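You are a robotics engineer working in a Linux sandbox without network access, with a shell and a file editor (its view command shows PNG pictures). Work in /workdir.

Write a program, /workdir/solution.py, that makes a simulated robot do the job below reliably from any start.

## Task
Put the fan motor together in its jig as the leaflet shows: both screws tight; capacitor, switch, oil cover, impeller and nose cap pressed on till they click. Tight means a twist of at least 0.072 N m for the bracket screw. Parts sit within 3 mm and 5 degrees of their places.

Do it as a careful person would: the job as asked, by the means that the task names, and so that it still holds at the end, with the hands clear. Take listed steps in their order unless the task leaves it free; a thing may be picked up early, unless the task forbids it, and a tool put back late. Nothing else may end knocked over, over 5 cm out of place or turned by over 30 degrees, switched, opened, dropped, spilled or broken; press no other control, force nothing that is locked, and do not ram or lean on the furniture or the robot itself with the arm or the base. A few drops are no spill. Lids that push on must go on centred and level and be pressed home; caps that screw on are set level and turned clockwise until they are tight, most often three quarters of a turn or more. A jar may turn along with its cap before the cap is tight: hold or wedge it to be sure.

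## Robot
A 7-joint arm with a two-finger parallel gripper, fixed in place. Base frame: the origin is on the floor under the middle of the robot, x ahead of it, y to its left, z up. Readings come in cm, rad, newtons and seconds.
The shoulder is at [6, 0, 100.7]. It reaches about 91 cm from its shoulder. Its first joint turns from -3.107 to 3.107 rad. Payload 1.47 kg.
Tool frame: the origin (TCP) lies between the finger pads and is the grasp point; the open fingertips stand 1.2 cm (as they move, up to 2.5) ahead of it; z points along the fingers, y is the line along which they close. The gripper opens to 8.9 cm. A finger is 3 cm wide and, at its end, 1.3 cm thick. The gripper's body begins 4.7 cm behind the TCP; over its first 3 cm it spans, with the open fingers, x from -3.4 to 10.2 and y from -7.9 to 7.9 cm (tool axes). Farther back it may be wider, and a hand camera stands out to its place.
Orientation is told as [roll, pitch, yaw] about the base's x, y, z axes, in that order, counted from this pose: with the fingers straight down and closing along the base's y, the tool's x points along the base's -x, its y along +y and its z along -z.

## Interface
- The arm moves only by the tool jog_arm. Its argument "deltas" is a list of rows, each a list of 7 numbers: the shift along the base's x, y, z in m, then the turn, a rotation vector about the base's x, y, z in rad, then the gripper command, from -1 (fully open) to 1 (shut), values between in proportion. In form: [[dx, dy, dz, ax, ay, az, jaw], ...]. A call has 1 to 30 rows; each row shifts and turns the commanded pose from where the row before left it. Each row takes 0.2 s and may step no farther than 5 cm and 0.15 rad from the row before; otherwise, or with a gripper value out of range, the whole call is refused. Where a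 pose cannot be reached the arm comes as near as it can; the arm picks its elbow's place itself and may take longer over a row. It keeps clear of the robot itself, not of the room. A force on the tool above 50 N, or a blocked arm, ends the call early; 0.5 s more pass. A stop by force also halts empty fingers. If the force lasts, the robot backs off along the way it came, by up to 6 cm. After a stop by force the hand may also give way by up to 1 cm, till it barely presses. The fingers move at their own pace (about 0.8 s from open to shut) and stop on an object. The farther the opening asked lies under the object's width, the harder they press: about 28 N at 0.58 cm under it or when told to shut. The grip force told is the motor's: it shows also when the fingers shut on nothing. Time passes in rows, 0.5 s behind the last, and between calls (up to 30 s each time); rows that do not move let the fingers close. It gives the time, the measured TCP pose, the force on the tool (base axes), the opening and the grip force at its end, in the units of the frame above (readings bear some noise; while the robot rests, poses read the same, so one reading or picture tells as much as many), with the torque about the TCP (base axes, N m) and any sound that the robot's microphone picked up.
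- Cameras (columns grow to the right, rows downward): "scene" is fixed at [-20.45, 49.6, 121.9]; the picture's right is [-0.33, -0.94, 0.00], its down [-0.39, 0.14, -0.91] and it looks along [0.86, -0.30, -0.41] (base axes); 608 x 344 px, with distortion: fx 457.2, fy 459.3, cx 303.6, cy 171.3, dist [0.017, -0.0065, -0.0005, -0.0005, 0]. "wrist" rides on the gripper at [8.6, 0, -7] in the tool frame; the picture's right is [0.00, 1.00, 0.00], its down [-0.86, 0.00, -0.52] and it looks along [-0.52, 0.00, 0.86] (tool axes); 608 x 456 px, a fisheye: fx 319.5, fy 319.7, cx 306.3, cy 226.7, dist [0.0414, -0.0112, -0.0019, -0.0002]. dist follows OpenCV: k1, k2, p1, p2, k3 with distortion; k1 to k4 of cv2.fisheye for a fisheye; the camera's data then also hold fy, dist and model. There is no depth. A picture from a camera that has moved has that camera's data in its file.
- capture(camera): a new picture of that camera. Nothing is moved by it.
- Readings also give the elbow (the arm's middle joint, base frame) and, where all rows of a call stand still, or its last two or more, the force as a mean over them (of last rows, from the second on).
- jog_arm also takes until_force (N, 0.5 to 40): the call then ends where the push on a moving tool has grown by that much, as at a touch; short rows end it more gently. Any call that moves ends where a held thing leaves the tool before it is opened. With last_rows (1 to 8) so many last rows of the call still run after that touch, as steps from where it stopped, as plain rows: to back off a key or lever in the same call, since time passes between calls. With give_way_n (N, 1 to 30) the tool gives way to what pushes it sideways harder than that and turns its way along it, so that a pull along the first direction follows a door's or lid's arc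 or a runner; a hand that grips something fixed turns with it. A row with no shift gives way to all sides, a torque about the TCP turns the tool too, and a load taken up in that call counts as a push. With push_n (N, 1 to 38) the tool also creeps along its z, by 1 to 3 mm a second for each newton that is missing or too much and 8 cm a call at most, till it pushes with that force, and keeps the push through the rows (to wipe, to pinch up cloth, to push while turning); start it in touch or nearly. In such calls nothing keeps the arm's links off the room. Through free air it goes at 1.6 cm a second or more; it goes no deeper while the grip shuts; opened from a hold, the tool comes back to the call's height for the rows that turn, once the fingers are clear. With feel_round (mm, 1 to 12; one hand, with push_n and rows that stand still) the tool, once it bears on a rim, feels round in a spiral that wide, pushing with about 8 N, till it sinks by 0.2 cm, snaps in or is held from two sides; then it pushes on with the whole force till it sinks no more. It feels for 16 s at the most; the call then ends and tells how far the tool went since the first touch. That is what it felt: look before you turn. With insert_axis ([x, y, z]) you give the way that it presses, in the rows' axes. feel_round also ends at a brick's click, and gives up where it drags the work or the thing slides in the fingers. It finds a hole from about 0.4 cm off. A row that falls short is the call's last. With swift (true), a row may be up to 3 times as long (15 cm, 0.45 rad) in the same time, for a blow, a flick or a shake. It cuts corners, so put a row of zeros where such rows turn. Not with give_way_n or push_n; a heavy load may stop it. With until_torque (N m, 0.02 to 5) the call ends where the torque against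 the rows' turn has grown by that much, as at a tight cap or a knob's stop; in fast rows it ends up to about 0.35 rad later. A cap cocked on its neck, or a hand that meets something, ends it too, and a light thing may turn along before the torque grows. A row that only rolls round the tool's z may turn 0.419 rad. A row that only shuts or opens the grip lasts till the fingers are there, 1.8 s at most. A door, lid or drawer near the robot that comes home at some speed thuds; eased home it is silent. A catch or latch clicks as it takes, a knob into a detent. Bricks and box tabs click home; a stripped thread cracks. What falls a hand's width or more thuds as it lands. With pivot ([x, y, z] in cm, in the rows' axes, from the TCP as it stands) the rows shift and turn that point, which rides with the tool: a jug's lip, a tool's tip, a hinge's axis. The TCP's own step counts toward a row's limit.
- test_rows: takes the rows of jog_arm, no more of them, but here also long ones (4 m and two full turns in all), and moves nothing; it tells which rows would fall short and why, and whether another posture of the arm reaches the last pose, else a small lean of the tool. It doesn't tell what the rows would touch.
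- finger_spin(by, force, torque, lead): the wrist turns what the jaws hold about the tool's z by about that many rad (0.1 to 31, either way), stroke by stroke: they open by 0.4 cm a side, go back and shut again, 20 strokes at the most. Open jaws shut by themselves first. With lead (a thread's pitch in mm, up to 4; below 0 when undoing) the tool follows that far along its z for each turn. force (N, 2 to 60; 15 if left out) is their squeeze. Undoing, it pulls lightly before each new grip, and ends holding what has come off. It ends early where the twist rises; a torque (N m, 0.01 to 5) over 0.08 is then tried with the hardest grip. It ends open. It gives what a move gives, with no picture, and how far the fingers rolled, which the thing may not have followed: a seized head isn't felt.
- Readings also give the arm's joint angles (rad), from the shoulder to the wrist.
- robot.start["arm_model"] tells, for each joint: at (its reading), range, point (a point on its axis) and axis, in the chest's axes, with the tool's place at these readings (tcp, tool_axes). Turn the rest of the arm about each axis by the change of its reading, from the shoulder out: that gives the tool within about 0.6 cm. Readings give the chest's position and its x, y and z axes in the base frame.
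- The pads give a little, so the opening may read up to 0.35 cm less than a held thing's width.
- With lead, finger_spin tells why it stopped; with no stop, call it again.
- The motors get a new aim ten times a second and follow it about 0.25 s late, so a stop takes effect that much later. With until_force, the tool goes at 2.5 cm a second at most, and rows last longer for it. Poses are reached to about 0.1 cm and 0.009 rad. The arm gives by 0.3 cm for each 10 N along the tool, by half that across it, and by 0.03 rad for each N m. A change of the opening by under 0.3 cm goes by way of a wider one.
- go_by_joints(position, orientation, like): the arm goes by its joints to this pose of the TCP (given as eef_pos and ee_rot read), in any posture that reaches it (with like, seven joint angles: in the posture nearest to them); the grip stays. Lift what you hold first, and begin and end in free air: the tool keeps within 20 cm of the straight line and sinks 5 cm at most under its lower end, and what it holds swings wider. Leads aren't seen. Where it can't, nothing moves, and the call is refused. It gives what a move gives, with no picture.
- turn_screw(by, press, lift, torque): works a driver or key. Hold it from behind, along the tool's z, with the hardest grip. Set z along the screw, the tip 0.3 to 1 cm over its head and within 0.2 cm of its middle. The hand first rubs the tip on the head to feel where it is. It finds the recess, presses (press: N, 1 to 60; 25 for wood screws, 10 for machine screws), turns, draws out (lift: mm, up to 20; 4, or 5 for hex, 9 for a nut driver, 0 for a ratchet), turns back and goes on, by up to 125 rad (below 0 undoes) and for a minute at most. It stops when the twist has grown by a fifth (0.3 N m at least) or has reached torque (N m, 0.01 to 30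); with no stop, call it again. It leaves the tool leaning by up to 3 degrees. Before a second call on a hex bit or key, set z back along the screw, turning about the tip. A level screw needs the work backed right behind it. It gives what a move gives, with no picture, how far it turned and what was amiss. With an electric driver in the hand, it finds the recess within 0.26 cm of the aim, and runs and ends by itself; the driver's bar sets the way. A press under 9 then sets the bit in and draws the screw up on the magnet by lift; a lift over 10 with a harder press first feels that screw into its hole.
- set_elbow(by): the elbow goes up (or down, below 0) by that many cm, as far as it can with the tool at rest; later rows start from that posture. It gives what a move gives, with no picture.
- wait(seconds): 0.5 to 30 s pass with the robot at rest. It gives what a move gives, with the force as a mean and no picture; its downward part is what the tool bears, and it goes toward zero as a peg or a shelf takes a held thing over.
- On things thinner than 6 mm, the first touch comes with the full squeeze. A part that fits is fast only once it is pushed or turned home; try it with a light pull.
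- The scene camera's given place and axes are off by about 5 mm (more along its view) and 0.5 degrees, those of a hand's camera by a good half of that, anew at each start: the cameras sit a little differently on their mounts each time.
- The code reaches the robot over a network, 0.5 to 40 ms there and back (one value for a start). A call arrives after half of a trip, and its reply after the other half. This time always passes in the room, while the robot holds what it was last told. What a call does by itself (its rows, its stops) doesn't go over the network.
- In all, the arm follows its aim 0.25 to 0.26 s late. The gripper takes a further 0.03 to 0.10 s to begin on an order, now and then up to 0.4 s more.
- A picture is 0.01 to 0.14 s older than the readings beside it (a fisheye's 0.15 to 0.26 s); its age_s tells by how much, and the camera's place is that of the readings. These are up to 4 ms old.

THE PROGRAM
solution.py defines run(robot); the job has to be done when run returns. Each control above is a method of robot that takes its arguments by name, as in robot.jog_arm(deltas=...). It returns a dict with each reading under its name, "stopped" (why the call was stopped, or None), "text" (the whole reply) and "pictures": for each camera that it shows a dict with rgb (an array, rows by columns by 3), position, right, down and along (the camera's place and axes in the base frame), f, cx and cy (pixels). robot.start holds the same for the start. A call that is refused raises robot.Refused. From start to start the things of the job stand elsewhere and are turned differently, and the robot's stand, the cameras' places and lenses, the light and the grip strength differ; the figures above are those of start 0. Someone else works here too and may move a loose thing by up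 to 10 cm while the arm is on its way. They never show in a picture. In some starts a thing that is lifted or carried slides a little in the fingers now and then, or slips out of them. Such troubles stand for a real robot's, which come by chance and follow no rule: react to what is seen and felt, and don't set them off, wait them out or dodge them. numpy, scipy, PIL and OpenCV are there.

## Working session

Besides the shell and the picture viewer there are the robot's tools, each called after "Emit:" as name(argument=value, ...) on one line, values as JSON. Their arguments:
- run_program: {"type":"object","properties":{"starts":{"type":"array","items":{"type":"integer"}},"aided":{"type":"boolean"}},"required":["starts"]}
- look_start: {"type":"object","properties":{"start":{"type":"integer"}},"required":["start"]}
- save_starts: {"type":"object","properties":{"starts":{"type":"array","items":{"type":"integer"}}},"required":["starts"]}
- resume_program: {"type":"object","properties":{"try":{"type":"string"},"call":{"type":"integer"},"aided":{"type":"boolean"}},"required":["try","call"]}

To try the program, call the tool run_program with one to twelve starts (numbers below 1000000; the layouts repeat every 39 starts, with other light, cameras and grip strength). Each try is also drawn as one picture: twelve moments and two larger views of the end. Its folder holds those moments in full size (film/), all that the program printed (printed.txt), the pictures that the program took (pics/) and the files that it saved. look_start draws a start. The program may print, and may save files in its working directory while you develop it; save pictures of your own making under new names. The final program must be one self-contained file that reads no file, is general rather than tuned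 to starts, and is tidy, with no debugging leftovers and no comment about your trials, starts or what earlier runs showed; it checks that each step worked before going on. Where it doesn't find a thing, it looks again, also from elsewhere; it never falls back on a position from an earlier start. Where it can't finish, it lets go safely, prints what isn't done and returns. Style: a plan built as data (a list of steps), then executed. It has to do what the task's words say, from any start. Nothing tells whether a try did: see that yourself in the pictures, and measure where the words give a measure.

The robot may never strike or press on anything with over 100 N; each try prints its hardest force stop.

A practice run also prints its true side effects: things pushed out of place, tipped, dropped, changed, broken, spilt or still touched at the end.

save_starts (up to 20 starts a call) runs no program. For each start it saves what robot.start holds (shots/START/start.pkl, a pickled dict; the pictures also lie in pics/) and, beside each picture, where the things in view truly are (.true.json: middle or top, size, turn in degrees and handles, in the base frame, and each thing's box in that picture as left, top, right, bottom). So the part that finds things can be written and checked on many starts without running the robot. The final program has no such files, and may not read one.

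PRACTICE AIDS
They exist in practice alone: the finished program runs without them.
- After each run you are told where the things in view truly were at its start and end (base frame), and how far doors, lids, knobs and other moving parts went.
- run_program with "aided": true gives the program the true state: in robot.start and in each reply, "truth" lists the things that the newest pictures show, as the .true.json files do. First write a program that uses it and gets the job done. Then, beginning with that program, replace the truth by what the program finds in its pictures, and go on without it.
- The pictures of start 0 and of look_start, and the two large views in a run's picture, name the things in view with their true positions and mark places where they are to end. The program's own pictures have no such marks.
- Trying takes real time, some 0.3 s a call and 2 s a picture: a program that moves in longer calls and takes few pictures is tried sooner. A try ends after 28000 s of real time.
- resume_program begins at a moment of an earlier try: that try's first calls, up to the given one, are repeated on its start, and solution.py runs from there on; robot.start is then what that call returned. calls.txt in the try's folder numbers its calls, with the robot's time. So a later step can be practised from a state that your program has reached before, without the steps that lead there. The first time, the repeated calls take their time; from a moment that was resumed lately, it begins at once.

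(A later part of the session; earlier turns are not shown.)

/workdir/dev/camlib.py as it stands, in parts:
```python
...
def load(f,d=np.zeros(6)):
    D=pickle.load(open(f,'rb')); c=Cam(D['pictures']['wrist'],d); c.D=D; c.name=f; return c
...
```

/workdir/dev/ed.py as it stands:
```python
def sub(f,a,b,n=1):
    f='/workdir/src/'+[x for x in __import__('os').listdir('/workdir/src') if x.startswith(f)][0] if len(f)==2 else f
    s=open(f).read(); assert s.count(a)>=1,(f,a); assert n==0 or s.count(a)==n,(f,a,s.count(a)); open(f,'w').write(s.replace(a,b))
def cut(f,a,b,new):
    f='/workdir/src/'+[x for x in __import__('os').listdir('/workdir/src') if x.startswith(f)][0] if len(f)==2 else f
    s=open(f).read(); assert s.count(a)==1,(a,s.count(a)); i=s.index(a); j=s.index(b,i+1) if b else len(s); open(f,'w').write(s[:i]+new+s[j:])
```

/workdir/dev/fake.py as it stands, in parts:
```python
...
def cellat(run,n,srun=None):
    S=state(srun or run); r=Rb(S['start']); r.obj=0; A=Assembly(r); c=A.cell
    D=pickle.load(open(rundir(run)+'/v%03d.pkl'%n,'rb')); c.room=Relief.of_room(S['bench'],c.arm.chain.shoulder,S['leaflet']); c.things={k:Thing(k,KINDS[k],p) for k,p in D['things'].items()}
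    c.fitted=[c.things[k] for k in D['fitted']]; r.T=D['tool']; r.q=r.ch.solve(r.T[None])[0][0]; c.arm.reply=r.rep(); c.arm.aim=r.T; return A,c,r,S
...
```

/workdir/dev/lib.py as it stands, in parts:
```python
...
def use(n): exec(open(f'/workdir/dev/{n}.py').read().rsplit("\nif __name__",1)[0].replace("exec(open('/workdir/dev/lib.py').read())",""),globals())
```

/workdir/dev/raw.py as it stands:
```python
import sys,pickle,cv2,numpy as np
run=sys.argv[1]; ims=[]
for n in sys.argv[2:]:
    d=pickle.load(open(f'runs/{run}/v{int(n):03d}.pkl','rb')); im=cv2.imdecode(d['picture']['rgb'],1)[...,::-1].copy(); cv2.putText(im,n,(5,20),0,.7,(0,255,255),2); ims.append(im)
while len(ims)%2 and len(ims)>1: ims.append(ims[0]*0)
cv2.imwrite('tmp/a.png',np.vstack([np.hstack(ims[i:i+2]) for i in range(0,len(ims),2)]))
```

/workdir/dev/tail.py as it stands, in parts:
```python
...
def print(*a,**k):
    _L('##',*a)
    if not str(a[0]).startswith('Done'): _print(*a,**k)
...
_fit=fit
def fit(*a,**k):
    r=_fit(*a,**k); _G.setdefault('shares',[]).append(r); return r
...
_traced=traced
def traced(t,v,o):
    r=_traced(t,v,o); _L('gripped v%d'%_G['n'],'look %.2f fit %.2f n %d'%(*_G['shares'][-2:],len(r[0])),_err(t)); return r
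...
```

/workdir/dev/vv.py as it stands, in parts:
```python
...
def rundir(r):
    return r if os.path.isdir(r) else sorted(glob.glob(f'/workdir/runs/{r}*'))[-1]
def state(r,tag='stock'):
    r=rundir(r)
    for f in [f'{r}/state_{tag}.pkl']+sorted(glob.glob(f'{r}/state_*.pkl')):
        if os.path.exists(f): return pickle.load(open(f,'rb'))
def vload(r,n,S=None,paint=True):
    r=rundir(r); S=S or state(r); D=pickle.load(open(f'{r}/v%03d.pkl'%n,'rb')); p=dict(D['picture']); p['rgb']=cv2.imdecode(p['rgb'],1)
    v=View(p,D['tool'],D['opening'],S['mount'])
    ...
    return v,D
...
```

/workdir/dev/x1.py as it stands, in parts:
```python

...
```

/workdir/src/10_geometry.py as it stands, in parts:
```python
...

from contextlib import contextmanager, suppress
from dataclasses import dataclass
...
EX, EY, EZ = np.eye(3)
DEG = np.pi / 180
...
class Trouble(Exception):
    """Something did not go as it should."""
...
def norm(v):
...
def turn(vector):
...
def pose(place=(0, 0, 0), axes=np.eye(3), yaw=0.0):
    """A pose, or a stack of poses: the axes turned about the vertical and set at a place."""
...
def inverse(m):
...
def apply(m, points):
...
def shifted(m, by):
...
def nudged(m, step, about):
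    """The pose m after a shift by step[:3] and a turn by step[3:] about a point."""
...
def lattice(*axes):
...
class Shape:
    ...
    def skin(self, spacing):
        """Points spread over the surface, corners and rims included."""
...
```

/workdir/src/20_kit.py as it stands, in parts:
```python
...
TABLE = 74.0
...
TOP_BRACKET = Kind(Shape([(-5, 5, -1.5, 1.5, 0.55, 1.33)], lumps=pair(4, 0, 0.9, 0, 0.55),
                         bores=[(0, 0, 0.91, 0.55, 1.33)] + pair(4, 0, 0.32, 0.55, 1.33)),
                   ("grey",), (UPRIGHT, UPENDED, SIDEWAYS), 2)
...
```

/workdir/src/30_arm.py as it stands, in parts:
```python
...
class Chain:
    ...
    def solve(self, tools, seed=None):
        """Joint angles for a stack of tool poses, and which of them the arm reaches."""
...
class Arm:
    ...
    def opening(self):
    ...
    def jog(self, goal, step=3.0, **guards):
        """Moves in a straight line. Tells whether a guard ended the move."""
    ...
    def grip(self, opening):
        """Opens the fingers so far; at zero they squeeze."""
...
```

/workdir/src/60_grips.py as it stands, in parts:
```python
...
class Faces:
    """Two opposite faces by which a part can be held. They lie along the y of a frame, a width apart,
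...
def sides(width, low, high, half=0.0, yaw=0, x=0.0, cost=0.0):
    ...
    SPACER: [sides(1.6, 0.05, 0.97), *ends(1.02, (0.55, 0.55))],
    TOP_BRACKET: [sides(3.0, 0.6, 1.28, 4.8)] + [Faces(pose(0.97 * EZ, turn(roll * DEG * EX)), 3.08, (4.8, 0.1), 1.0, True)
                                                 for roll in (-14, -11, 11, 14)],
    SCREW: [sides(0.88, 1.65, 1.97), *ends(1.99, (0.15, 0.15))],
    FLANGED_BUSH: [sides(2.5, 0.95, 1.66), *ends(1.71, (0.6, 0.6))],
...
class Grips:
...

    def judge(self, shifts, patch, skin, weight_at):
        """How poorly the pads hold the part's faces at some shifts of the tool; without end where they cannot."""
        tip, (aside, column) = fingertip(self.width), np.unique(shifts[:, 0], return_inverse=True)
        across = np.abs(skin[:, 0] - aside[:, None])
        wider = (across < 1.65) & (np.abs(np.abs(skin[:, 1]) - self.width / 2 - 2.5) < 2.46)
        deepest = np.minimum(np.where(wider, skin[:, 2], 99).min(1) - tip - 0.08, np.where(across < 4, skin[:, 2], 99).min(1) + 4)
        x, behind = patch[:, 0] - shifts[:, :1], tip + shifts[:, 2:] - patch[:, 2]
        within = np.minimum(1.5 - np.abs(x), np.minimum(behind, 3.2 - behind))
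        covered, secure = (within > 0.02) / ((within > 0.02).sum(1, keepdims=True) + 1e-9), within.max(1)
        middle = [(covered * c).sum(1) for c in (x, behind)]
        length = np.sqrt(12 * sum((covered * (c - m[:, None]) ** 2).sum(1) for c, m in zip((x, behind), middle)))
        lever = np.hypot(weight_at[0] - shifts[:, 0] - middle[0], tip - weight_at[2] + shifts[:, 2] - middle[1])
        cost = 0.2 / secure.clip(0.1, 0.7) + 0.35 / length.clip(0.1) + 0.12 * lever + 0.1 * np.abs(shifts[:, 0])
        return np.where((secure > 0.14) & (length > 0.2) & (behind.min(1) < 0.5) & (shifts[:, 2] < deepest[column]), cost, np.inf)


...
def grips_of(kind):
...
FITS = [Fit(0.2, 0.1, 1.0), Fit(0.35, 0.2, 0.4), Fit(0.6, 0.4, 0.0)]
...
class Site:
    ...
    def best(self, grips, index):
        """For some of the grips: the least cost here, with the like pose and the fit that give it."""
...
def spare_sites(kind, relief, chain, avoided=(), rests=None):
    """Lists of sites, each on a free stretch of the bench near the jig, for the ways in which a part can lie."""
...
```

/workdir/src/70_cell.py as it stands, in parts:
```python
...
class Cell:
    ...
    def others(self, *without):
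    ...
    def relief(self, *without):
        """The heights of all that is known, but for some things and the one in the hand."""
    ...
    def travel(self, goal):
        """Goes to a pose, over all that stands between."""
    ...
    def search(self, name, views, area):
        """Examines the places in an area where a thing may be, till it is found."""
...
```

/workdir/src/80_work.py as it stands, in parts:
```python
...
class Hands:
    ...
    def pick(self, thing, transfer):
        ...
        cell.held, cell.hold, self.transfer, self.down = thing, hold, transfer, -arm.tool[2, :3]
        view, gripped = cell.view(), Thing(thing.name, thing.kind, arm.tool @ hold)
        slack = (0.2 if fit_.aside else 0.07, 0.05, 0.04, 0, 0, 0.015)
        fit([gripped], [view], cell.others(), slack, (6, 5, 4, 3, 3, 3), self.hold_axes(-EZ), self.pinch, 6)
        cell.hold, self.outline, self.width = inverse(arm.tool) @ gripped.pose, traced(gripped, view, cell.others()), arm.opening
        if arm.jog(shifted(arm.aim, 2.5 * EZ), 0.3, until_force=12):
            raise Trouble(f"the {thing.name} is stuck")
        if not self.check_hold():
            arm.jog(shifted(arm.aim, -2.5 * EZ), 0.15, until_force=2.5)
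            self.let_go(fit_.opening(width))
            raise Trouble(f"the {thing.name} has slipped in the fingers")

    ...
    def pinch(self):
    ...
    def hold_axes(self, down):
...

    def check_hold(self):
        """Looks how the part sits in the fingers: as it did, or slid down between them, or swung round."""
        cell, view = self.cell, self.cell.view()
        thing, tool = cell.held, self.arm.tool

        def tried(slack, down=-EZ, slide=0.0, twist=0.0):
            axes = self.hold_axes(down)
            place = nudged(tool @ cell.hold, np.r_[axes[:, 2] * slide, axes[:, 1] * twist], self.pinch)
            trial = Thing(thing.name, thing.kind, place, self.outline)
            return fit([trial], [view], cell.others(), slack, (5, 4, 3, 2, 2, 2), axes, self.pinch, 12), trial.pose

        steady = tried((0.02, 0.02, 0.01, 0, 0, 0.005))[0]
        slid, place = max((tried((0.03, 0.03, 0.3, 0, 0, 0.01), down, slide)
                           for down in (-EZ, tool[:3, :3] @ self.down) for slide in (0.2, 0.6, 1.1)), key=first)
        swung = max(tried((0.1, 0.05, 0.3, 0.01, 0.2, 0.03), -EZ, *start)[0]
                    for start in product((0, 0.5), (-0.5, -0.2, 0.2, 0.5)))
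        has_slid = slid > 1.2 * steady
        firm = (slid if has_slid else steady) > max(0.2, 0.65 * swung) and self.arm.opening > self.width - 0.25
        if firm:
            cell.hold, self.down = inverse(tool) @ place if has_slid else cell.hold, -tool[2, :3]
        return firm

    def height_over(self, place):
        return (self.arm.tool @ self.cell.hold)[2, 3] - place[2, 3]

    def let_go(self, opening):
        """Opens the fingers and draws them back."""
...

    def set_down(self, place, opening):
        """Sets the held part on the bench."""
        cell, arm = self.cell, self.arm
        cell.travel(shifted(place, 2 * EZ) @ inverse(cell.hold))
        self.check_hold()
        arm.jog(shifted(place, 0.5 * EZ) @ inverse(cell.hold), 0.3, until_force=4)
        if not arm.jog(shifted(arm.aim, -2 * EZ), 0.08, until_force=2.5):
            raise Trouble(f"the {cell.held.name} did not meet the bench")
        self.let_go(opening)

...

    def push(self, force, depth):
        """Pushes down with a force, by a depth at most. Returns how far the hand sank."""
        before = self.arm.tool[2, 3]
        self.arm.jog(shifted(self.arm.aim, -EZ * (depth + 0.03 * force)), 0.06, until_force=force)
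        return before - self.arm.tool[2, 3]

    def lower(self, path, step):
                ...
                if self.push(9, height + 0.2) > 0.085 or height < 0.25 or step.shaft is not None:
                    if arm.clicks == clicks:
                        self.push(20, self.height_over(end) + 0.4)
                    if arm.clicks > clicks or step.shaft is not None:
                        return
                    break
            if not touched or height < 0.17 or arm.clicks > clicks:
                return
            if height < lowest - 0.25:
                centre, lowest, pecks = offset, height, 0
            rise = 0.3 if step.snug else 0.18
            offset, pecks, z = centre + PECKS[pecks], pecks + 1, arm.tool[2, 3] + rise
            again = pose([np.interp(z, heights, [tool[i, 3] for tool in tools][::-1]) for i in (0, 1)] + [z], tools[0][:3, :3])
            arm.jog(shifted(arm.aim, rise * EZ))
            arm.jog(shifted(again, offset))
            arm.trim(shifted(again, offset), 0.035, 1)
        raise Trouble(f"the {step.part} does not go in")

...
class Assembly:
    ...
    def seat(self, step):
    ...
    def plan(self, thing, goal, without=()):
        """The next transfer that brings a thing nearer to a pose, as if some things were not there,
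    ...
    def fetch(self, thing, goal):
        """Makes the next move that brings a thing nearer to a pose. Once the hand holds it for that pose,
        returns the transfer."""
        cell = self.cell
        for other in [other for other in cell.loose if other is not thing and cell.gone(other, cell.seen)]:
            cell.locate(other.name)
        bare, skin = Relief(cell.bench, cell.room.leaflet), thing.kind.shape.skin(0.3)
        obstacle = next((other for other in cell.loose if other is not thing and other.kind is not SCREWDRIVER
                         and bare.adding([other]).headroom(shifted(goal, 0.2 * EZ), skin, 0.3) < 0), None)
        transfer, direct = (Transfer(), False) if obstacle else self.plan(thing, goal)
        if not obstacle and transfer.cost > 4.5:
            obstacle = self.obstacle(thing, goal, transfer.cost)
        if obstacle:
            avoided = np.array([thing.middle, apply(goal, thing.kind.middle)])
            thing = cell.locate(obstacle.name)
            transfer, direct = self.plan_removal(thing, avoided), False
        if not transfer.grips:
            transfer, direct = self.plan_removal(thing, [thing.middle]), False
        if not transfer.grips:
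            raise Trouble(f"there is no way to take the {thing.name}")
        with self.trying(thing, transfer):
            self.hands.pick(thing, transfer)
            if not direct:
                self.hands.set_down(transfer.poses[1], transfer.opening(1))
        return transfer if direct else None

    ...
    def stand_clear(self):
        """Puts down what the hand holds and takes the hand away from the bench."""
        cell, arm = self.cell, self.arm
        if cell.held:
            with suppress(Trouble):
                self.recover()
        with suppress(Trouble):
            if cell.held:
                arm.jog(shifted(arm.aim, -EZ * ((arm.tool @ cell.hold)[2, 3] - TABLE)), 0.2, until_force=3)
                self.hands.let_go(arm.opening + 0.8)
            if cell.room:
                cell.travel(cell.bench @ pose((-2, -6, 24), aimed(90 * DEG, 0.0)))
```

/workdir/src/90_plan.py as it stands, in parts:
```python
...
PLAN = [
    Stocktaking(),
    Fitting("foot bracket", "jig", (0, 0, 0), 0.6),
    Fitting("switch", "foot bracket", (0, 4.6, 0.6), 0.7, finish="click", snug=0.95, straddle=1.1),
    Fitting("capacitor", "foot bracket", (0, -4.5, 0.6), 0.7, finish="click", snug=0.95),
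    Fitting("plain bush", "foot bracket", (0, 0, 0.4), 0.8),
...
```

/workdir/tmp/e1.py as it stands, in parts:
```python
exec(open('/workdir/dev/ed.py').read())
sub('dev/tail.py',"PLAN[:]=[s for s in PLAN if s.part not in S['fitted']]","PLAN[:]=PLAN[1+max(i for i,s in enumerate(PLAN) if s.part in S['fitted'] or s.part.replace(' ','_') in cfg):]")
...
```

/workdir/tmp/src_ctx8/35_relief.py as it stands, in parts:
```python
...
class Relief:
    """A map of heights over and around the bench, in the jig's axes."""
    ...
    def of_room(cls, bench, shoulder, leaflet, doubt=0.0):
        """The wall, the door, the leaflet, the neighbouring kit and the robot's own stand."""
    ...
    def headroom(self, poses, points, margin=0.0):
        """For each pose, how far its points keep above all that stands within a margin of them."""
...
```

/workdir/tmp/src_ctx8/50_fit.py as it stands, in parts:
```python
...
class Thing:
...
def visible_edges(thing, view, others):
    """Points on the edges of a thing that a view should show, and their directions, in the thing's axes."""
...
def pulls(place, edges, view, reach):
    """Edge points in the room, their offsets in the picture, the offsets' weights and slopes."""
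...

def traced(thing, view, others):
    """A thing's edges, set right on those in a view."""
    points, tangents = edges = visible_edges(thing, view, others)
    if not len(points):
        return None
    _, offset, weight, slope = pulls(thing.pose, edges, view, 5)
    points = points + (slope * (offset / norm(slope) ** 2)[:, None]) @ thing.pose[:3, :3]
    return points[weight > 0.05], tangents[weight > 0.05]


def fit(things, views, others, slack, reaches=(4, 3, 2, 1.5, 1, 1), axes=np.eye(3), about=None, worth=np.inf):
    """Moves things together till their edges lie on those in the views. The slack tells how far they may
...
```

```bash
cd /workdir && sed -n 50,90p dev/fake.py; cat > tmp/t52.py <<'E'
exec(open('/workdir/dev/lib.py').read()); use('redet')
A,c,r,S=cellat('048_start52',94)
t=c.things['top bracket']; print(S['leaflet'], apply(inverse(c.bench)@t.pose,lattice([-5,5],[-1.5,1.5],[0])))
step=PLAN[8]; goal=A.seat(step)
for dm in (0,.5,1,1.5,2,3,10):
    L=np.array(S['leaflet'])+(0,0,dm); c.room=Relief.of_room(S['bench'],c.arm.chain.shoulder,L); t0=time.time()
    tr,d=A.plan(t,goal); print(dm,tr.cost,d,time.time()-t0, tr.grips and (np.arccos(-(tr.poses[0]@tr.grip)[2,2])/DEG,tr.grip[:3,3],tr.fits[0]))
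E
python tmp/t52.py
```

```text
        x=nl(g)
        if x[1]<1 or not x[2]: LINE.append('m'*(x[1]<1)+'hub'*(not x[2]))
        return x
    c.next_leg=next_leg
    globals()['print']=lambda *a:LINE.append('##'+str(a[0]))
    c.leave_door(); todo=PLAN[1:]; A.align=lambda st:(h.twirl(c.things[st.part],st,.1),True)[1]
    d=c.things['screwdriver']; d.pose=next(resting_poses(d,Relief(c.bench,c.room.leaflet)))
    if os.environ.get('FROM'):
        k=int(os.environ['FROM']); todo=PLAN[k:k+int(os.environ.get('N',1))]
        for st in PLAN[:k]:
            if isinstance(st,Fitting): c.things[st.part].pose=shifted(A.seat(st),-.5*EZ*('screw' in st.part)); c.fitted.append(c.things[st.part])
        c.look_round(c.bench[:3,3]+5*EZ,19)
    else: c.survey()
    for st in todo:
        try: A.carry_out(st)
        except Trouble as e: LINE.append('STOP '+str(e)); break
    A.stand_clear()
    L=[x for i,x in enumerate(LINE) if i==0 or LINE[i-1]!=x]
    sys.stdout.write('%s %.0fs %s\n'%(a,time.time()-t0,' | '.join(L)[:600]))
def cellat(run,n,srun=None):
    S=state(srun or run); r=Rb(S['start']); r.obj=0; A=Assembly(r); c=A.cell
    D=pickle.load(open(rundir(run)+'/v%03d.pkl'%n,'rb')); c.room=Relief.of_room(S['bench'],c.arm.chain.shoulder,S['leaflet']); c.things={k:Thing(k,KINDS[k],p) for k,p in D['things'].items()}
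    c.fitted=[c.things[k] for k in D['fitted']]; r.T=D['tool']; r.q=r.ch.solve(r.T[None])[0][0]; c.arm.reply=r.rep(); c.arm.aim=r.T; return A,c,r,S
def links(c,q):
    P=c.arm.chain.forward(q[None])[1][0]; return ' '.join(str(apply(inverse(c.bench),P[i]).round(1)) for i in (3,5,6))
if __name__=='__main__': dry(sys.argv[1])
(np.float64(25.500000000000078), np.float64(1.1102230246251565e-16), np.float64(0.0)) [[-24.03   17.764   0.   ]
 [-26.97   17.17    0.   ]
 [-26.008  27.566   0.   ]
 [-28.949  26.972   0.   ]]
0 1.6235002854439762 True 1.1905741691589355 (np.float64(37.50003240706983), array([-0.484,  0.   ,  3.296]), Fit(gap=0.6, margin=0.4, cost=0.0, aside=0.0))
0.5 1.6235002854439762 True 0.12647366523742676 (np.float64(37.50003240706983), array([-0.484,  0.   ,  3.296]), Fit(gap=0.6, margin=0.4, cost=0.0, aside=0.0))
1 1.6235002854439762 True 0.12607216835021973 (np.float64(37.50003240706983), array([-0.484,  0.   ,  3.296]), Fit(gap=0.6, margin=0.4, cost=0.0, aside=0.0))
1.5 1.6235002854439762 True 0.1301555633544922 (np.float64(37.50003240706983), array([-0.484,  0.   ,  3.296]), Fit(gap=0.6, margin=0.4, cost=0.0, aside=0.0))
2 1.6235002854439762 True 0.12247371673583984 (np.float64(37.50003240706983), array([-0.484,  0.   ,  3.296]), Fit(gap=0.6, margin=0.4, cost=0.0, aside=0.0))
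3 1.6235002854439762 True 0.12320733070373535 (np.float64(37.50003240706983), array([-0.484,  0.   ,  3.296]), Fit(gap=0.6, margin=0.4, cost=0.0, aside=0.0))
10 1.6235002854439762 True 0.12331151962280273 (np.float64(37.50003240706983), array([-0.484,  0.   ,  3.296]), Fit(gap=0.6, margin=0.4, cost=0.0, aside=0.0))
```

```bash
cd /workdir && sed -i "s/'048_start52',94/'048_start52',98/" tmp/t52.py && python tmp/t52.py; python - <<'E'
import pickle,glob,numpy as np
for f in sorted(glob.glob('runs/04[78]*/state_stock.pkl')): print(f[5:16],np.round(pickle.load(open(f,'rb'))['leaflet'],2),end=' ; ')
E
```

```text
(np.float64(25.500000000000078), np.float64(1.1102230246251565e-16), np.float64(0.0)) [[-22.16   24.28    0.   ]
 [-25.132  23.871   0.   ]
 [-23.523  34.186   0.   ]
 [-26.495  33.777   0.   ]]
0 inf True 8.849156379699707 None
0.5 inf True 8.13289213180542 None
1 inf True 7.648636341094971 None
1.5 inf True 7.621038436889648 None
2 inf True 7.650859832763672 None
3 inf True 7.7182698249816895 None
10 inf True 8.122315645217896 None
047_start42 [ 2.47e+01 -1.00e-02  2.00e+00] ; 047_start43 [2.54e+01 1.00e-02 3.00e+00] ; 047_start49 [26.2   0.03 -0.5 ] ; 047_start59 [25.3   0.03 -1.  ] ; 048_start42 [ 2.47e+01 -1.00e-02  2.00e+00] ; 048_start48 [25.5  0.   0. ] ; 048_start50 [ 2.61e+01 -2.00e-02  3.00e+00] ; 048_start51 [ 2.56e+01 -1.00e-02  2.00e+00] ; 048_start52 [25.5  0.   0. ] ; 048_start53 [2.48e+01 1.00e-02 1.50e+00] ; 048_start54 [25.4 -0.   2. ] ; 048_start78 [25.5  0.   0. ] ; 
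```

```bash
cd /workdir && cat >> tmp/t52.py <<'E'
E
cat > tmp/t52.py <<'E'
exec(open('/workdir/dev/lib.py').read()); use('redet')
A,c,r,S=cellat('048_start52',98)
t=c.things['top bracket']; ch=c.arm.chain; print(ch.range)
g=grips_of(TOP_BRACKET)[0]
P=t.pose@pose(yaw=np.array([0,np.pi]))
for p in P:
  T=p@g.poses; lean=np.arccos(-T[:,2,2])/DEG; ok=(lean<80)&(T[:,2,0]>0)
  q,re=ch.solve(T[ok]); 
  for L in np.unique(lean[ok].round(1)):
    k=(np.abs(lean[ok]-L)<.1)&re
    if k.any():
        i=np.argmax(np.where(k,q[:,3],-9)); print(L,k.sum(),q[i].round(2),apply(inverse(c.bench),T[ok][i][:3,3]).round(1),g.cost[ok][i].round(2))
E
python tmp/t52.py
```

```text
[[-3.054  3.054]
 [-2.025  2.059]
 [-3.054  3.054]
 [-0.052  3.159]
 [-3.054  3.054]
 [-1.658  3.107]
 [-3.054  3.054]]
30.0 19 [ 1.16  1.31 -0.04  0.76 -0.15  0.57  0.35] [-23.4  22.5   1.7] 1.86
37.5 77 [ 1.18  1.25 -0.09  0.97 -0.25  0.29  0.48] [-23.4  22.5   0.9] 2.91
45.0 145 [ 1.23  1.28 -0.2   1.03 -0.36  0.09  0.66] [-23.5  23.    0.4] 1.96
52.5 181 [ 1.36  1.36 -0.43  1.05  0.01 -0.09  0.53] [-23.6  23.4   0.1] 1.61
60.0 160 [ 1.42  1.49 -0.47  0.95  0.55 -0.22  0.1 ] [-23.6  23.9  -0.1] 1.41
67.5 177 [ 1.42  1.59 -0.58  0.79  0.71 -0.26  0.04] [-23.9  25.7   3.2] 1.36
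```

```bash
cd /workdir && cat dev/ed.py && cat > tmp/e.py <<'E'
exec(open('/workdir/dev/ed.py').read())
sub('60','''    TOP_BRACKET: [sides(3.0, 0.6, 1.28, 4.8)] + [Faces(pose(0.97 * EZ, turn(roll * DEG * EX)), 3.08, (4.8, 0.1), 1.0, True)
                                                 for roll in (-14, -11, 11, 14)],
''','''    TOP_BRACKET: [sides(3.0, 0.6, 1.28, 4.8),
                  *(Faces(pose(0.97 * EZ, turn(roll * DEG * EX)), 3.08, (4.8, 0.1), 1.0, True) for roll in (-14, -11, 11, 14)),
                  *(Faces(pose((x, 0, 0.94)), 3.0, (0.9, 0.34), 1.0, True) for x in (-4, 4))],
''')
E
python tmp/e.py; cat > tmp/t52.py <<'E'
exec(open('/workdir/dev/lib.py').read()); use('redet')
A,c,r,S=cellat('048_start52',98)
t=c.things['top bracket']
step=PLAN[8]; goal=A.seat(step)
for dm in (0,.5,1,2,10):
    L=np.array(S['leaflet'])+(0,0,dm); c.room=Relief.of_room(S['bench'],c.arm.chain.shoulder,L); t0=time.time()
    tr,d=A.plan(t,goal); print(dm,tr.cost,d,time.time()-t0, tr.grips and (np.arccos(-(tr.poses[0]@tr.grip)[2,2])/DEG,tr.grip[:3,3],tr.fits[0]))
E
python tmp/t52.py
```

```text
def sub(f,a,b,n=1):
    f='/workdir/src/'+[x for x in __import__('os').listdir('/workdir/src') if x.startswith(f)][0] if len(f)==2 else f
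    s=open(f).read(); assert s.count(a)>=1,(f,a); assert n==0 or s.count(a)==n,(f,a,s.count(a)); open(f,'w').write(s.replace(a,b))
def cut(f,a,b,new):
    f='/workdir/src/'+[x for x in __import__('os').listdir('/workdir/src') if x.startswith(f)][0] if len(f)==2 else f
    s=open(f).read(); assert s.count(a)==1,(a,s.count(a)); i=s.index(a); j=s.index(b,i+1) if b else len(s); open(f,'w').write(s[:i]+new+s[j:])
0 3.9891494560595233 False 5.207051753997803 (np.float64(37.500296311962195), array([-5.774,  0.   ,  3.251]), Fit(gap=0.6, margin=0.4, cost=0.0, aside=0.0))
0.5 3.9891494560595233 False 4.365394115447998 (np.float64(37.500296311962195), array([-5.774,  0.   ,  3.251]), Fit(gap=0.6, margin=0.4, cost=0.0, aside=0.0))
1 3.825273784837899 False 4.115405797958374 (np.float64(37.500296311962195), array([-4.591,  0.   ,  3.024]), Fit(gap=0.35, margin=0.2, cost=0.4, aside=0.0))
2 3.425273784837899 False 4.15397310256958 (np.float64(37.500296311962195), array([-4.591,  0.   ,  3.024]), Fit(gap=0.6, margin=0.4, cost=0.0, aside=0.0))
10 3.425273784837899 False 4.133810758590698 (np.float64(37.500296311962195), array([-4.591,  0.   ,  3.024]), Fit(gap=0.6, margin=0.4, cost=0.0, aside=0.0))
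```

```bash
cd /workdir && for s in 42 48; do grep run_down runs/048_start$s/log.txt | sed 's/(z[^)]*)//g; s/L-\?0\.[0-9]* //g' | cut -c1-420; done; grep -h run_down runs/047_start42/log.txt | sed 's/(z[^)]*)//g; s/L-\?0\.[0-9]* //g' | cut -c1-420; cat tmp/x1.py; tail -25 runs/048_start42/printed.txt | cut -c1-300
```

```text
  [659] run_down True -[13,152] *87[9,152] H0.36 *87[8,152] H0.38
  [915] run_down False -[8,44] -[8,-72] -[9,35] -[9,31] -[9,29] -[9,28] -[9,26] -[9,25] *54[9,25] H0.38 -[9,24]
  [768] run_down False -[154,133] -[154,131] -[154,130] -[154,129] -[154,129] -[154,128] -[154,127] -[154,127] -[154,126] -[154,125]
  [1027] run_down False -[140,125] -[59,126] -[127,125] -[125,126] -[124,126] -[123,126] -[122,126] -[122,126] -[121,126]
  [614] run_down True -[33,152] -[-93,152] *57[15] H0.35 -[13,152] -[11,152] *60[9] H0.37
  [863] run_down False -[9,62] -[10,-49] -[10,50] -[10,49] -[10,48] -[10,46] -[10,44] -[10,42] -[10,41] -[10,40]
  [1072] run_down False -[11,39] -[11,37] -[11,36] -[11,36] -[11,35] -[11,35] -[11,34] -[11,34] -[11,33] -[11,33]
  [1285] run_down False -[11,32] -[11,31] -[11,31] -[11,31] -[11,31] -[11,30] -[11,30] -[11,30]
  [1486] run_down False -[11,29] -[11,29] -[11,28] -[11,28] -[11,28] -[11,28] -[12,28] -[12,27] -[12,27] -[12,27]
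_si=Hands.screw_in
def _si2(self,screw):
    if 'first' not in screw.name or _G.get('cal'): return _si(self,screw)
    _G['cal']=1; cell, arm, bracket = self.cell, self.arm, self.cell.things["top bracket"]
    spot = np.r_[screw.pose[:2, 3], apply(bracket.pose, 1.33 * EZ)[2]]
    middle = self.upright_pose(spot, ASTRIDE, [screw], heading(bracket.pose) + np.array([0, np.pi]))
    arm.grip(ASTRIDE + 0.6); cell.travel(shifted(middle, 1.5 * EZ)); arm.trim(arm.aim)
    level=self.feel(middle, ASTRIDE + 0.6); M=shifted(middle,(level+.05)*EZ); out=[]
    def yaw():
        T=[t for t in arm.robot.capture(camera='wrist').get('truth',[]) if t['name']=='bracket screw']; T=[t for t in T if norm(np.array(t['centre'][:2])-spot[:2])<1]
        return int(T[0]['yaw']) if T else None
    def at(a):
        P=M@pose(yaw=a*DEG); arm.grip(ASTRIDE); arm.jog(P); arm.trim(P); return P
    try:
        arm.jog(shifted(M,.15*EZ)); at(-45); arm.ratchet(STROKE,12); at(-45); arm.ratchet(STROKE,9)
        for k in range(9):
            P=at(-45); arm.grip(0)
            if arm.jog(P@pose(yaw=STROKE),until_torque=.04): break
        out.append('snug k%d %s F%d'%(k,yaw(),arm.reply['finger_force'])); P=at(30); arm.grip(0); arm.jog(P@pose(yaw=-60*DEG)); out.append('back %s'%yaw())
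        for thr in (.022,.03,.04,.05,.06,.07,.08,.09):
            P=at(-45); arm.grip(0); a=arm.tool
            r=_follow(arm,P@pose(yaw=np.arange(1,31)*2.5*DEG),until_torque=thr); out.append('%.3f:%s%d>%s'%(thr,'*' if r else '-',norm(turn_between(a,arm.tool))/DEG,yaw()))
            if not r and thr>.045: break
    except Slip: out.append('slip')
    _G.pop('tq',0); _L('CAL',' '.join(out)); arm.grip(ASTRIDE); arm.jog(shifted(arm.aim, 0.3 * EZ)); arm.jog(shifted(middle, 1.5 * EZ))
    return _si(self,screw)
Hands.screw_in=_si2
Trouble in fitting the switch: the switch has moved.
The second screw could not be felt to be tight.
```

```bash
cd /workdir && cat dev/vv.py | head -30; cat > tmp/th.py <<'E'
exec(open('/workdir/dev/lib.py').read()); use('redet')
def test(run,ng,ns):
    S=state(run); D=pickle.load(open(rundir(run)+'/v%03d.pkl'%ns[0],'rb'))
    A,c,r,S=cellat(run,ns[0]); c.green=S['green']; h=A.hands; th=c.things[D['held']]; c.held=th; hold=D['hold']
    v,Dg=vload(run,ng,S); out=traced(Thing(th.name,th.kind,Dg['tool']@hold),v,c.others())
    for n in ns:
        v,D=vload(run,n,S); r.T=D['tool']; r.w=D['opening']; c.arm.reply=r.rep(); res=[]
        for s in np.arange(0,3.1,.4):
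            axes=h.hold_axes(-EZ); t=Thing(th.name,th.kind,shifted(D['tool']@hold,-EZ*s),out)
            sh=fit([t],[v],c.others(),(0.03,0.03,0.3 if s else .01,0,0,.01),(5,4,3,2,2,2),axes,h.pinch,12); res.append('%.2f@%.2f'%(sh,(D['tool']@hold)[2,3]-t.pose[2,3]))
        print(run,n,th.name,len(out[0]),' '.join(res))
test('048_start51',78,[79,80])
test('047_start49',65,[66,67])
import re
for run in ['048_start42','048_start48','048_start50','048_start52','048_start53','048_start54','048_start78']:
    L=open(rundir(run)+'/log.txt').read().split('pick rotor')[1]; g=int(re.search(r'gripped v(\d+)',L)[1]); test(run,g,[g+1,g+2])
E
python tmp/th.py
```

```text
exec(open('/workdir/dev/lib.py').read())
KINDS={**LOOSE,**{n:k for n,(k,_) in FIXTURES.items()}}
def rundir(r):
    return r if os.path.isdir(r) else sorted(glob.glob(f'/workdir/runs/{r}*'))[-1]
def state(r,tag='stock'):
    r=rundir(r)
    for f in [f'{r}/state_{tag}.pkl']+sorted(glob.glob(f'{r}/state_*.pkl')):
        if os.path.exists(f): return pickle.load(open(f,'rb'))
def vload(r,n,S=None,paint=True):
    r=rundir(r); S=S or state(r); D=pickle.load(open(f'{r}/v%03d.pkl'%n,'rb')); p=dict(D['picture']); p['rgb']=cv2.imdecode(p['rgb'],1)
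    v=View(p,D['tool'],D['opening'],S['mount'])
    if paint: v.paint(S['bench'],S['green'],S['leaflet'])
    D['T']={k:Thing(k,KINDS[k],P) for k,P in D['things'].items()}
    if D['held']: D['T'][D['held']].pose=D['tool']@D['hold']
    return v,D
def crop(v,centre,r,size=400,things=(),others=(),raw=True):
    c=v.project(np.asarray(centre,float)); r=int(r*320/norm(centre-v.eye)); k=size/(2*r)
    M=np.array([[k,0,size/2-k*c[0]],[0,k,size/2-k*c[1]]]); im=cv2.warpAffine(v.rgb,M,(size,size),flags=cv2.INTER_CUBIC); r0=im.copy()
    for t,col in zip(things,[(255,0,255),(0,255,255),(255,255,0),(0,255,0)]*4):
        P=visible_edges(t,v,[o for o in others if o.name!=t.name])[0]
        if len(P):
            for p in v.project(apply(t.pose,P))@M[:,:2].T+M[:,2]: cv2.circle(im,tuple(p.round().astype(int).tolist()),1,col,-1)
    return [r0,im] if raw else [im]
if __name__=='__main__':
    # vv.py run n:name[:radius] ...
    ims=[]; size=int(os.environ.get('SZ',320))
    for a in sys.argv[2:]:
        n,*rest=a.split(':'); v,D=vload(sys.argv[1],int(n),paint=False)
        if not rest: ims.append(cv2.resize(v.rgb,(size,size*3//4),interpolation=cv2.INTER_AREA)); continue
        th=[t for k,t in D['T'].items() if k.startswith(rest[0])][0]
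048_start51 79 rotor 47 0.38@-0.00 0.37@0.20 0.37@0.95 0.51@1.48 0.48@1.62 0.66@1.89 0.51@2.08 0.34@2.67
048_start51 80 rotor 47 0.31@-0.00 0.23@0.39 0.28@0.92 0.26@1.08 0.37@1.82 0.45@2.05 0.35@2.25 0.27@2.75
047_start49 66 rotor 67 0.36@0.00 0.42@0.38 0.33@0.76 0.40@1.29 0.46@1.56 0.53@2.05 0.61@2.29 0.49@2.61
047_start49 67 rotor 67 0.21@0.00 0.26@0.44 0.27@0.88 0.30@1.24 0.28@1.61 0.35@2.06 0.36@2.41 0.37@2.84
048_start42 74 rotor 49 0.61@0.00 0.60@0.03 0.27@0.73 0.23@1.34 0.23@1.84 0.26@1.97 0.20@2.33 0.19@2.93
048_start42 75 rotor 49 0.67@0.00 0.56@0.07 0.36@0.67 0.26@1.34 0.32@1.80 0.32@2.18 0.30@2.25 0.19@2.58
048_start48 64 rotor 55 0.79@0.00 0.69@0.07 0.46@0.65 0.38@1.28 0.30@1.72 0.39@1.97 0.27@2.29 0.23@2.74
048_start48 65 rotor 55 0.71@0.00 0.57@0.07 0.35@0.82 0.35@1.19 0.36@1.84 0.40@1.91 0.32@2.21 0.21@2.64
048_start50 81 rotor 55 0.69@0.00 0.60@0.07 0.39@0.78 0.30@1.27 0.28@1.80 0.34@1.96 0.23@2.18 0.19@2.87
048_start50 82 rotor 55 0.67@0.00 0.53@0.14 0.37@0.66 0.32@1.34 0.37@1.87 0.40@1.93 0.30@2.28 0.25@2.57
048_start52 73 rotor 59 0.67@0.00 0.61@0.06 0.31@0.65 0.16@1.25 0.18@1.85 0.22@1.92 0.14@2.42 0.11@2.89
048_start52 74 rotor 59 0.66@0.00 0.47@0.13 0.34@0.69 0.22@1.21 0.34@1.82 0.30@2.11 0.29@2.27 0.22@2.73
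048_start53 85 rotor 58 0.69@0.00 0.51@0.24 0.38@0.80 0.30@1.22 0.25@1.86 0.32@1.98 0.24@2.28 0.15@2.82
048_start53 86 rotor 58 0.69@0.00 0.56@0.16 0.40@0.75 0.40@1.31 0.40@1.85 0.42@2.11 0.37@2.32 0.24@2.85
048_start54 78 rotor 56 0.75@-0.00 0.68@0.05 0.34@0.90 0.33@1.18 0.28@1.78 0.30@1.96 0.23@2.13 0.20@2.88
048_start54 79 rotor 56 0.64@-0.00 0.43@0.19 0.33@0.80 0.32@1.15 0.34@1.84 0.31@1.89 0.30@2.24 0.22@2.60
048_start78 73 rotor 44 0.62@-0.00 0.55@0.07 0.24@0.82 0.23@1.26 0.16@1.78 0.20@1.98 0.12@2.22 0.08@2.94
048_start78 74 rotor 44 0.70@0.00 0.44@0.20 0.29@0.83 0.23@1.24 0.30@1.84 0.33@2.10 0.29@2.27 0.19@2.60
```

```bash
cd /workdir && tail -22 runs/048_start48/log.txt | head -9 | cut -c1-250; n=$(ls runs/048_start48/v*.pkl | tail -1 | sed 's/.*v0*//; s/.pkl//'); echo $n; python dev/raw.py 048_start48 $((n-1)) $n; cat src/40_view.py | sed -n 1,75p
```

```text
  [1144] lower 1 touches [-0.06  0.    0.05] F[ 0  0 -1] -> 0.05
  [1152] inspect v137 impeller True score 0.55 [-0.03 -0.11  0.  ] tilt 0.0 truth-est [0.05 0.01 0.01] tilt 0 foot [0.1  0.06]
  [1152] 2186s
  [1152] ## Done: fitting the impeller.
  [1159] examine nose cap v139 True 0.38 [27.11 12.04  0.83] tilt 0.0 truth-est [-0.01 -0.   -0.07] tilt 0
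  [1159] pick nose cap cost 1.5 w 2.22 tilts [-30, -30] gaps 0.6 0.0 0.6 to [ 0.11  0.13 11.2 ] q7 [-2.3  0.8]
  [1171] ## Traceback (most recent call last):
  File "solution.py", line 2081, in fit_part
    transfer = self.fetch(thing, shifted(self.seat(step), step.drop * EZ))
141


# ---------------------------------------------------------------- pictures

class View:
    """A picture, with the camera's pose and the hand that stands in its way."""

    def __init__(self, picture, tool=None, opening=WIDE_OPEN, mount=np.eye(4)):
        self.rgb, self.tool, self.fingers = picture["rgb"], tool, fingers(round(opening, 1))
        self.focal = np.array([picture["f"], picture.get("fy", picture["f"])])
        self.centre = np.array([picture["cx"], picture["cy"]])
        self.lens, self.fisheye = picture.get("dist", np.zeros(5)), picture.get("model") == "fisheye"
        axes = Rotation.from_matrix(np.transpose([picture[k] for k in ("right", "down", "along")])).as_matrix()
        self.nominal = pose(picture["position"], axes) if tool is None else tool @ LENS
        self.pose = self.nominal @ mount

    @property
    def eye(self):
        return self.pose[:3, 3]

    def project(self, points):
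        """Pixels of points; those far off the axis land outside the picture."""
        local = (points - self.eye) @ self.pose[:3, :3]
        radius = np.hypot(local[..., 0], local[..., 1]) + 1e-9
        angle, k = np.arctan2(radius, local[..., 2]), self.lens
        if self.fisheye:
            square = angle.clip(0, 1.3) ** 2
            spread = angle * (1 + square * (k[0] + square * (k[1] + square * (k[2] + square * k[3]))))
        else:
            flat = np.tan(angle.clip(0, 1.0))
            spread = flat * (1 + k[0] * flat ** 2 + k[1] * flat ** 4)
        return local[..., :2] * (spread / radius)[..., None] * self.focal + self.centre

    @staticmethod
    def sample(image, pixels, method=cv2.INTER_LINEAR):
        pixels = pixels.astype(np.float32)
        return cv2.remap(image, pixels[..., 0], pixels[..., 1], method)

    def shows(self, pixels):
        """Which pixels lie in the picture's sharp part, above the gripper's body?"""
        height, width = self.rgb.shape[:2]
        inside = (pixels > 5).all(-1) & (pixels < (width - 6, height * (0.89 if self.fisheye else 0.98))).all(-1)
        return inside & (norm((pixels - self.centre) / self.focal) < 1.08)

    def unhidden(self, points, things):
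        """The indices of the points that are in the picture, with neither a finger nor a thing before them."""
        kept = np.flatnonzero(self.shows(self.project(points)) & (points[:, 2] > TABLE - 0.15))
        middle = points.mean(0)
        ray, size = unit(middle - self.eye), norm(points - middle).max()
        screens = [(self.fingers, self.tool)] + [(thing.kind.shape, thing.pose) for thing in things
                                                 if norm(cross(thing.middle - self.eye, ray)) < thing.kind.size + size]
        for shape, place in screens:
            back = inverse(place)
            kept = kept[~shape.hides(apply(back, points[kept]), apply(back, self.eye))]
        return kept

    @cached_property
    def tones(self):
        """The picture with dark parts and colours brought out, for finding edges."""
        root = np.sqrt(cv2.GaussianBlur(self.rgb.astype(np.float32), (0, 0), 0.6) + 10)
        return 2 * root - root.mean(-1, keepdims=True)

    @cached_property
    def clear(self):
        """1 where a pixel shows the room, 0 where it shows the hand."""
        height, width = self.rgb.shape[:2]
        mask = self.shows(np.stack(np.meshgrid(np.arange(width), np.arange(height)), -1)).astype(np.uint8)
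        if self.tool is not None:
            self.blot(mask, self.tool, self.fingers.pieces, 9)
        return mask.astype(np.float32)

    def blot(self, mask, place, pieces, rim):
        """Clears the pixels of a mask that convex pieces cover, and a rim round them."""
        for piece in pieces:
            pixels = self.project(apply(place, (piece[:, None] + piece).reshape(-1, 3) / 2))
```

View /workdir/tmp/a.png

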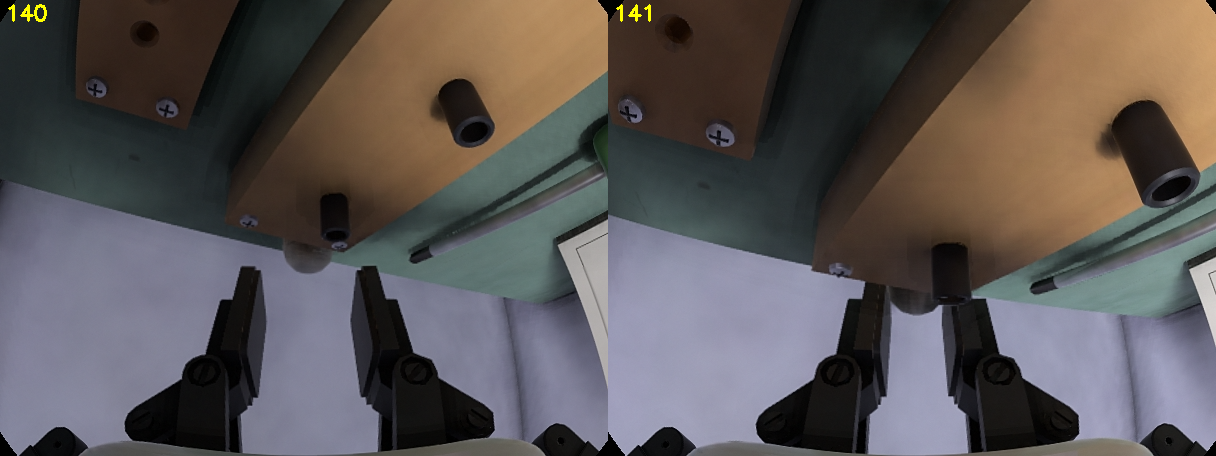

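```bash
cd /workdir && sed -n 1,40p src/10_geometry.py && sed -n 1,45p src/20_kit.py && cat > tmp/e.py <<'E'
exec(open('/workdir/dev/ed.py').read())
cut('50','def traced(','def fit(','''def traced(thing, view, others):
    """A thing's edges, set right on those in a view; None if the view shows too few of them."""
    points, tangents = edges = visible_edges(thing, view, others)
    if not len(points):
        return None
    _, offset, weight, slope = pulls(thing.pose, edges, view, 5)
    points, kept = points + (slope * (offset / norm(slope) ** 2)[:, None]) @ thing.pose[:3, :3], weight > 0.05
    return (points[kept], tangents[kept]) if kept.sum() > 7 else None


''')
sub('60','''    def judge(self,''','''    def only(self, grip):
        """The like of these grips with one tool pose alone."""
        one = copy(self)
        one.ways, one.poses, one.way, one.cost = grip[None], grip[None], np.zeros(1, int), np.zeros(1)
        return one

    def judge(self,''')
sub('80','''            arm.jog(shifted(arm.aim, -2.5 * EZ), 0.15, until_force=2.5)
            self.let_go(fit_.opening(width))
''','''            self.land(fit_.opening(width))
''')
cut('80','    def check_hold(self):','    def height_over','''    def check_hold(self):
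        """Looks how the part sits in the fingers: as it did, or slid down between them, or swung round.
        Tells whether it is held well enough to be fitted."""
        cell, view = self.cell, self.cell.view()
        thing, tool = cell.held, self.arm.tool

        def tried(start, slack, down=-EZ, slide=0.0, twist=0.0):
            axes = self.hold_axes(down)
            start = nudged(start, np.r_[axes[:, 2] * slide, axes[:, 1] * twist], self.pinch)
            trial = Thing(thing.name, thing.kind, start, self.outline)
            return fit([trial], [view], cell.others(), slack, (5, 4, 3, 2, 2, 2), axes, self.pinch, 12), trial.pose

        place, slides = tool @ cell.hold, np.arange(0.2, min(3.2, thing.kind.size + 0.2), 0.35)
        steady = tried(place, (0.02, 0.02, 0.01, 0, 0, 0.005))[0], place
        slid = max((tried(place, (0.03, 0.03, 0.3, 0, 0, 0.01), *way)
                    for way in product((-EZ, tool[:3, :3] @ self.down), slides)), key=first)
        swung = max((tried(start, (0.1, 0.05, 0.3, 0.01, 0.2, 0.03), twist=twist)
                     for start, twist in product((place, slid[1]), (-0.5, -0.2, 0.2, 0.5))), key=first)
        share, place = slid if slid[0] > 1.2 * steady[0] else steady
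        straight = share > max(0.2, 0.65 * swung[0])
        if straight or swung[0] > 0.35:
            cell.hold, self.down = inverse(tool) @ (place if straight else swung[1]), -tool[2, :3]
        return straight and self.arm.opening > self.width - 0.25

''')
cut('80','    def set_down(self','    def push(','''    def land(self, opening):
        """Lowers the held part till it bears, and lets it go."""
        arm, cell = self.arm, self.cell
        fall = cell.relief().headroom(arm.tool @ cell.hold, cell.held.kind.shape.skin(0.3))
        if fall > 0.7:
            arm.jog(shifted(arm.aim, (0.5 - fall) * EZ), 0.3, until_force=4)
        arm.jog(shifted(arm.aim, (TABLE - self.pinch[2]) * EZ), 0.08, until_force=2.5)
        self.let_go(opening)

    def set_down(self, goal, opening):
        """Sets the held part on the bench, with the tool at about a pose."""
        self.cell.travel(shifted(goal, 3 * EZ))
        self.check_hold()
        self.land(opening)

    def set_aside(self):
        """Sets the held part down on a free stretch of the bench: as it can lie, or else as it is held."""
        cell = self.cell
        for grip, as_held in product((inverse(cell.hold), self.transfer.grip), (False, True)):
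            grips, rests = self.transfer.grips.only(grip), [(self.arm.tool @ inverse(grip))[:3, :3]] if as_held else None
            for sites in spare_sites(cell.held.kind, cell.relief(), self.arm.chain, rests=rests):
                cost, which, fit_, site = min(((*site.best(grips, grips.way)[:, 0], site) for site in sites),
                                              key=first, default=(np.inf, 0, 0, None))
                if cost < np.inf:
                    return self.set_down(site.poses[int(which)] @ grip, FITS[int(fit_)].opening(grips.width))
        raise Trouble(f"there is no place to put the {cell.held.name} down")

''')
sub('80','self.hands.set_down(transfer.poses[1], transfer.opening(1))','self.hands.set_down(transfer.poses[1] @ inverse(cell.hold), transfer.opening(1))')
sub('80','''            if height < lowest - 0.25:
''','''            if height > step.depth + 0.6:
                break
            if height < lowest - 0.25:
''')
sub('80','''                arm.jog(shifted(arm.aim, -EZ * ((arm.tool @ cell.hold)[2, 3] - TABLE)), 0.2, until_force=3)
                self.hands.let_go(arm.opening + 0.8)
''','''                self.hands.land(arm.opening + 0.8)
''')
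sub('10','from contextlib import','from copy import copy\nfrom contextlib import')
E
python tmp/e.py; sed -n 1,22p src/10_geometry.py | grep import
```

```text
"""Puts the fan motor together in its jig.

Lengths are in cm, angles in rad, and poses are 4 x 4 matrices in the robot's base frame.
"""

from contextlib import contextmanager, suppress
from dataclasses import dataclass
from functools import cache, cached_property
from itertools import product
from operator import itemgetter

import cv2
import numpy as np
from scipy.spatial import cKDTree
from scipy.spatial.transform import Rotation

EX, EY, EZ = np.eye(3)
DEG = np.pi / 180
first = itemgetter(0)


class Trouble(Exception):
    """Something did not go as it should."""


class NoWay(Trouble):
    """A move cannot be made."""


class Slip(Trouble):
    """What the fingers held has left them."""


class Lost(Trouble):
    """A part is not where it was put."""


# ---------------------------------------------------------------- geometry

def norm(v):


# ---------------------------------------------------------------- the kit

TABLE = 74.0
BENCH_FRONT, BENCH_RIGHT = -11.4, 30.0

# Each colour is a stretch in (log red/green, log blue/green), counted from the bench top's, and its spread.
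PALETTE = {
    "bench": ((-0.02, -0.02), (0.01, 0.0), 0.03),
    "grey": ((0.11, 0.07), (0.2, 0.12), 0.035),
    "wood": ((0.3, -0.12), (0.47, -0.33), 0.055),
    "copper": ((0.35, 0.02), (0.8, -0.35), 0.07),
    "brass": ((0.22, -0.4), (0.5, -1.5), 0.11),
    "red": ((0.65, 0.05), (2.2, 0.1), 0.08),
    "blue": ((-0.05, 0.35), (-0.6, 1.0), 0.1),
    "teal": ((-0.22, 0.09), (-1.4, 0.09), 0.04),
    "green": ((-0.15, -0.25), (-0.5, -0.7), 0.09),
}


@dataclass(eq=False)
class Kind:
    """What a kind of thing looks like and how it can lie."""
    shape: Shape
    colours: tuple = ()
    downs: tuple = ((0, 0, -1),)    # its own directions that can point down when it rests, the commonest first
    folds: int = 1                  # how many ways round its z are alike; 0 for a round thing
    reversible: bool = False        # the same upside down
    marks: tuple = ()               # spots of another colour
    tinted: Shape = None            # the pieces that have the colours, if not all have them

    @cached_property
    def middle(self):
        return EZ * (self.tinted or self.shape).skin(0.1)[:, 2].mean()

    @cached_property
    def size(self):
        return norm(self.shape.skin(0.3) - self.middle).max()

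    @cached_property
    def probes(self):
        """Points on the thing, and points just outside it."""
        shape = self.tinted or self.shape
        chance, skin = np.random.default_rng(0), shape.skin(0.1)
from copy import copy
from contextlib import contextmanager, suppress
from dataclasses import dataclass
from functools import cache, cached_property
from itertools import product
from operator import itemgetter
import cv2
import numpy as np
from scipy.spatial import cKDTree
from scipy.spatial.transform import Rotation
```

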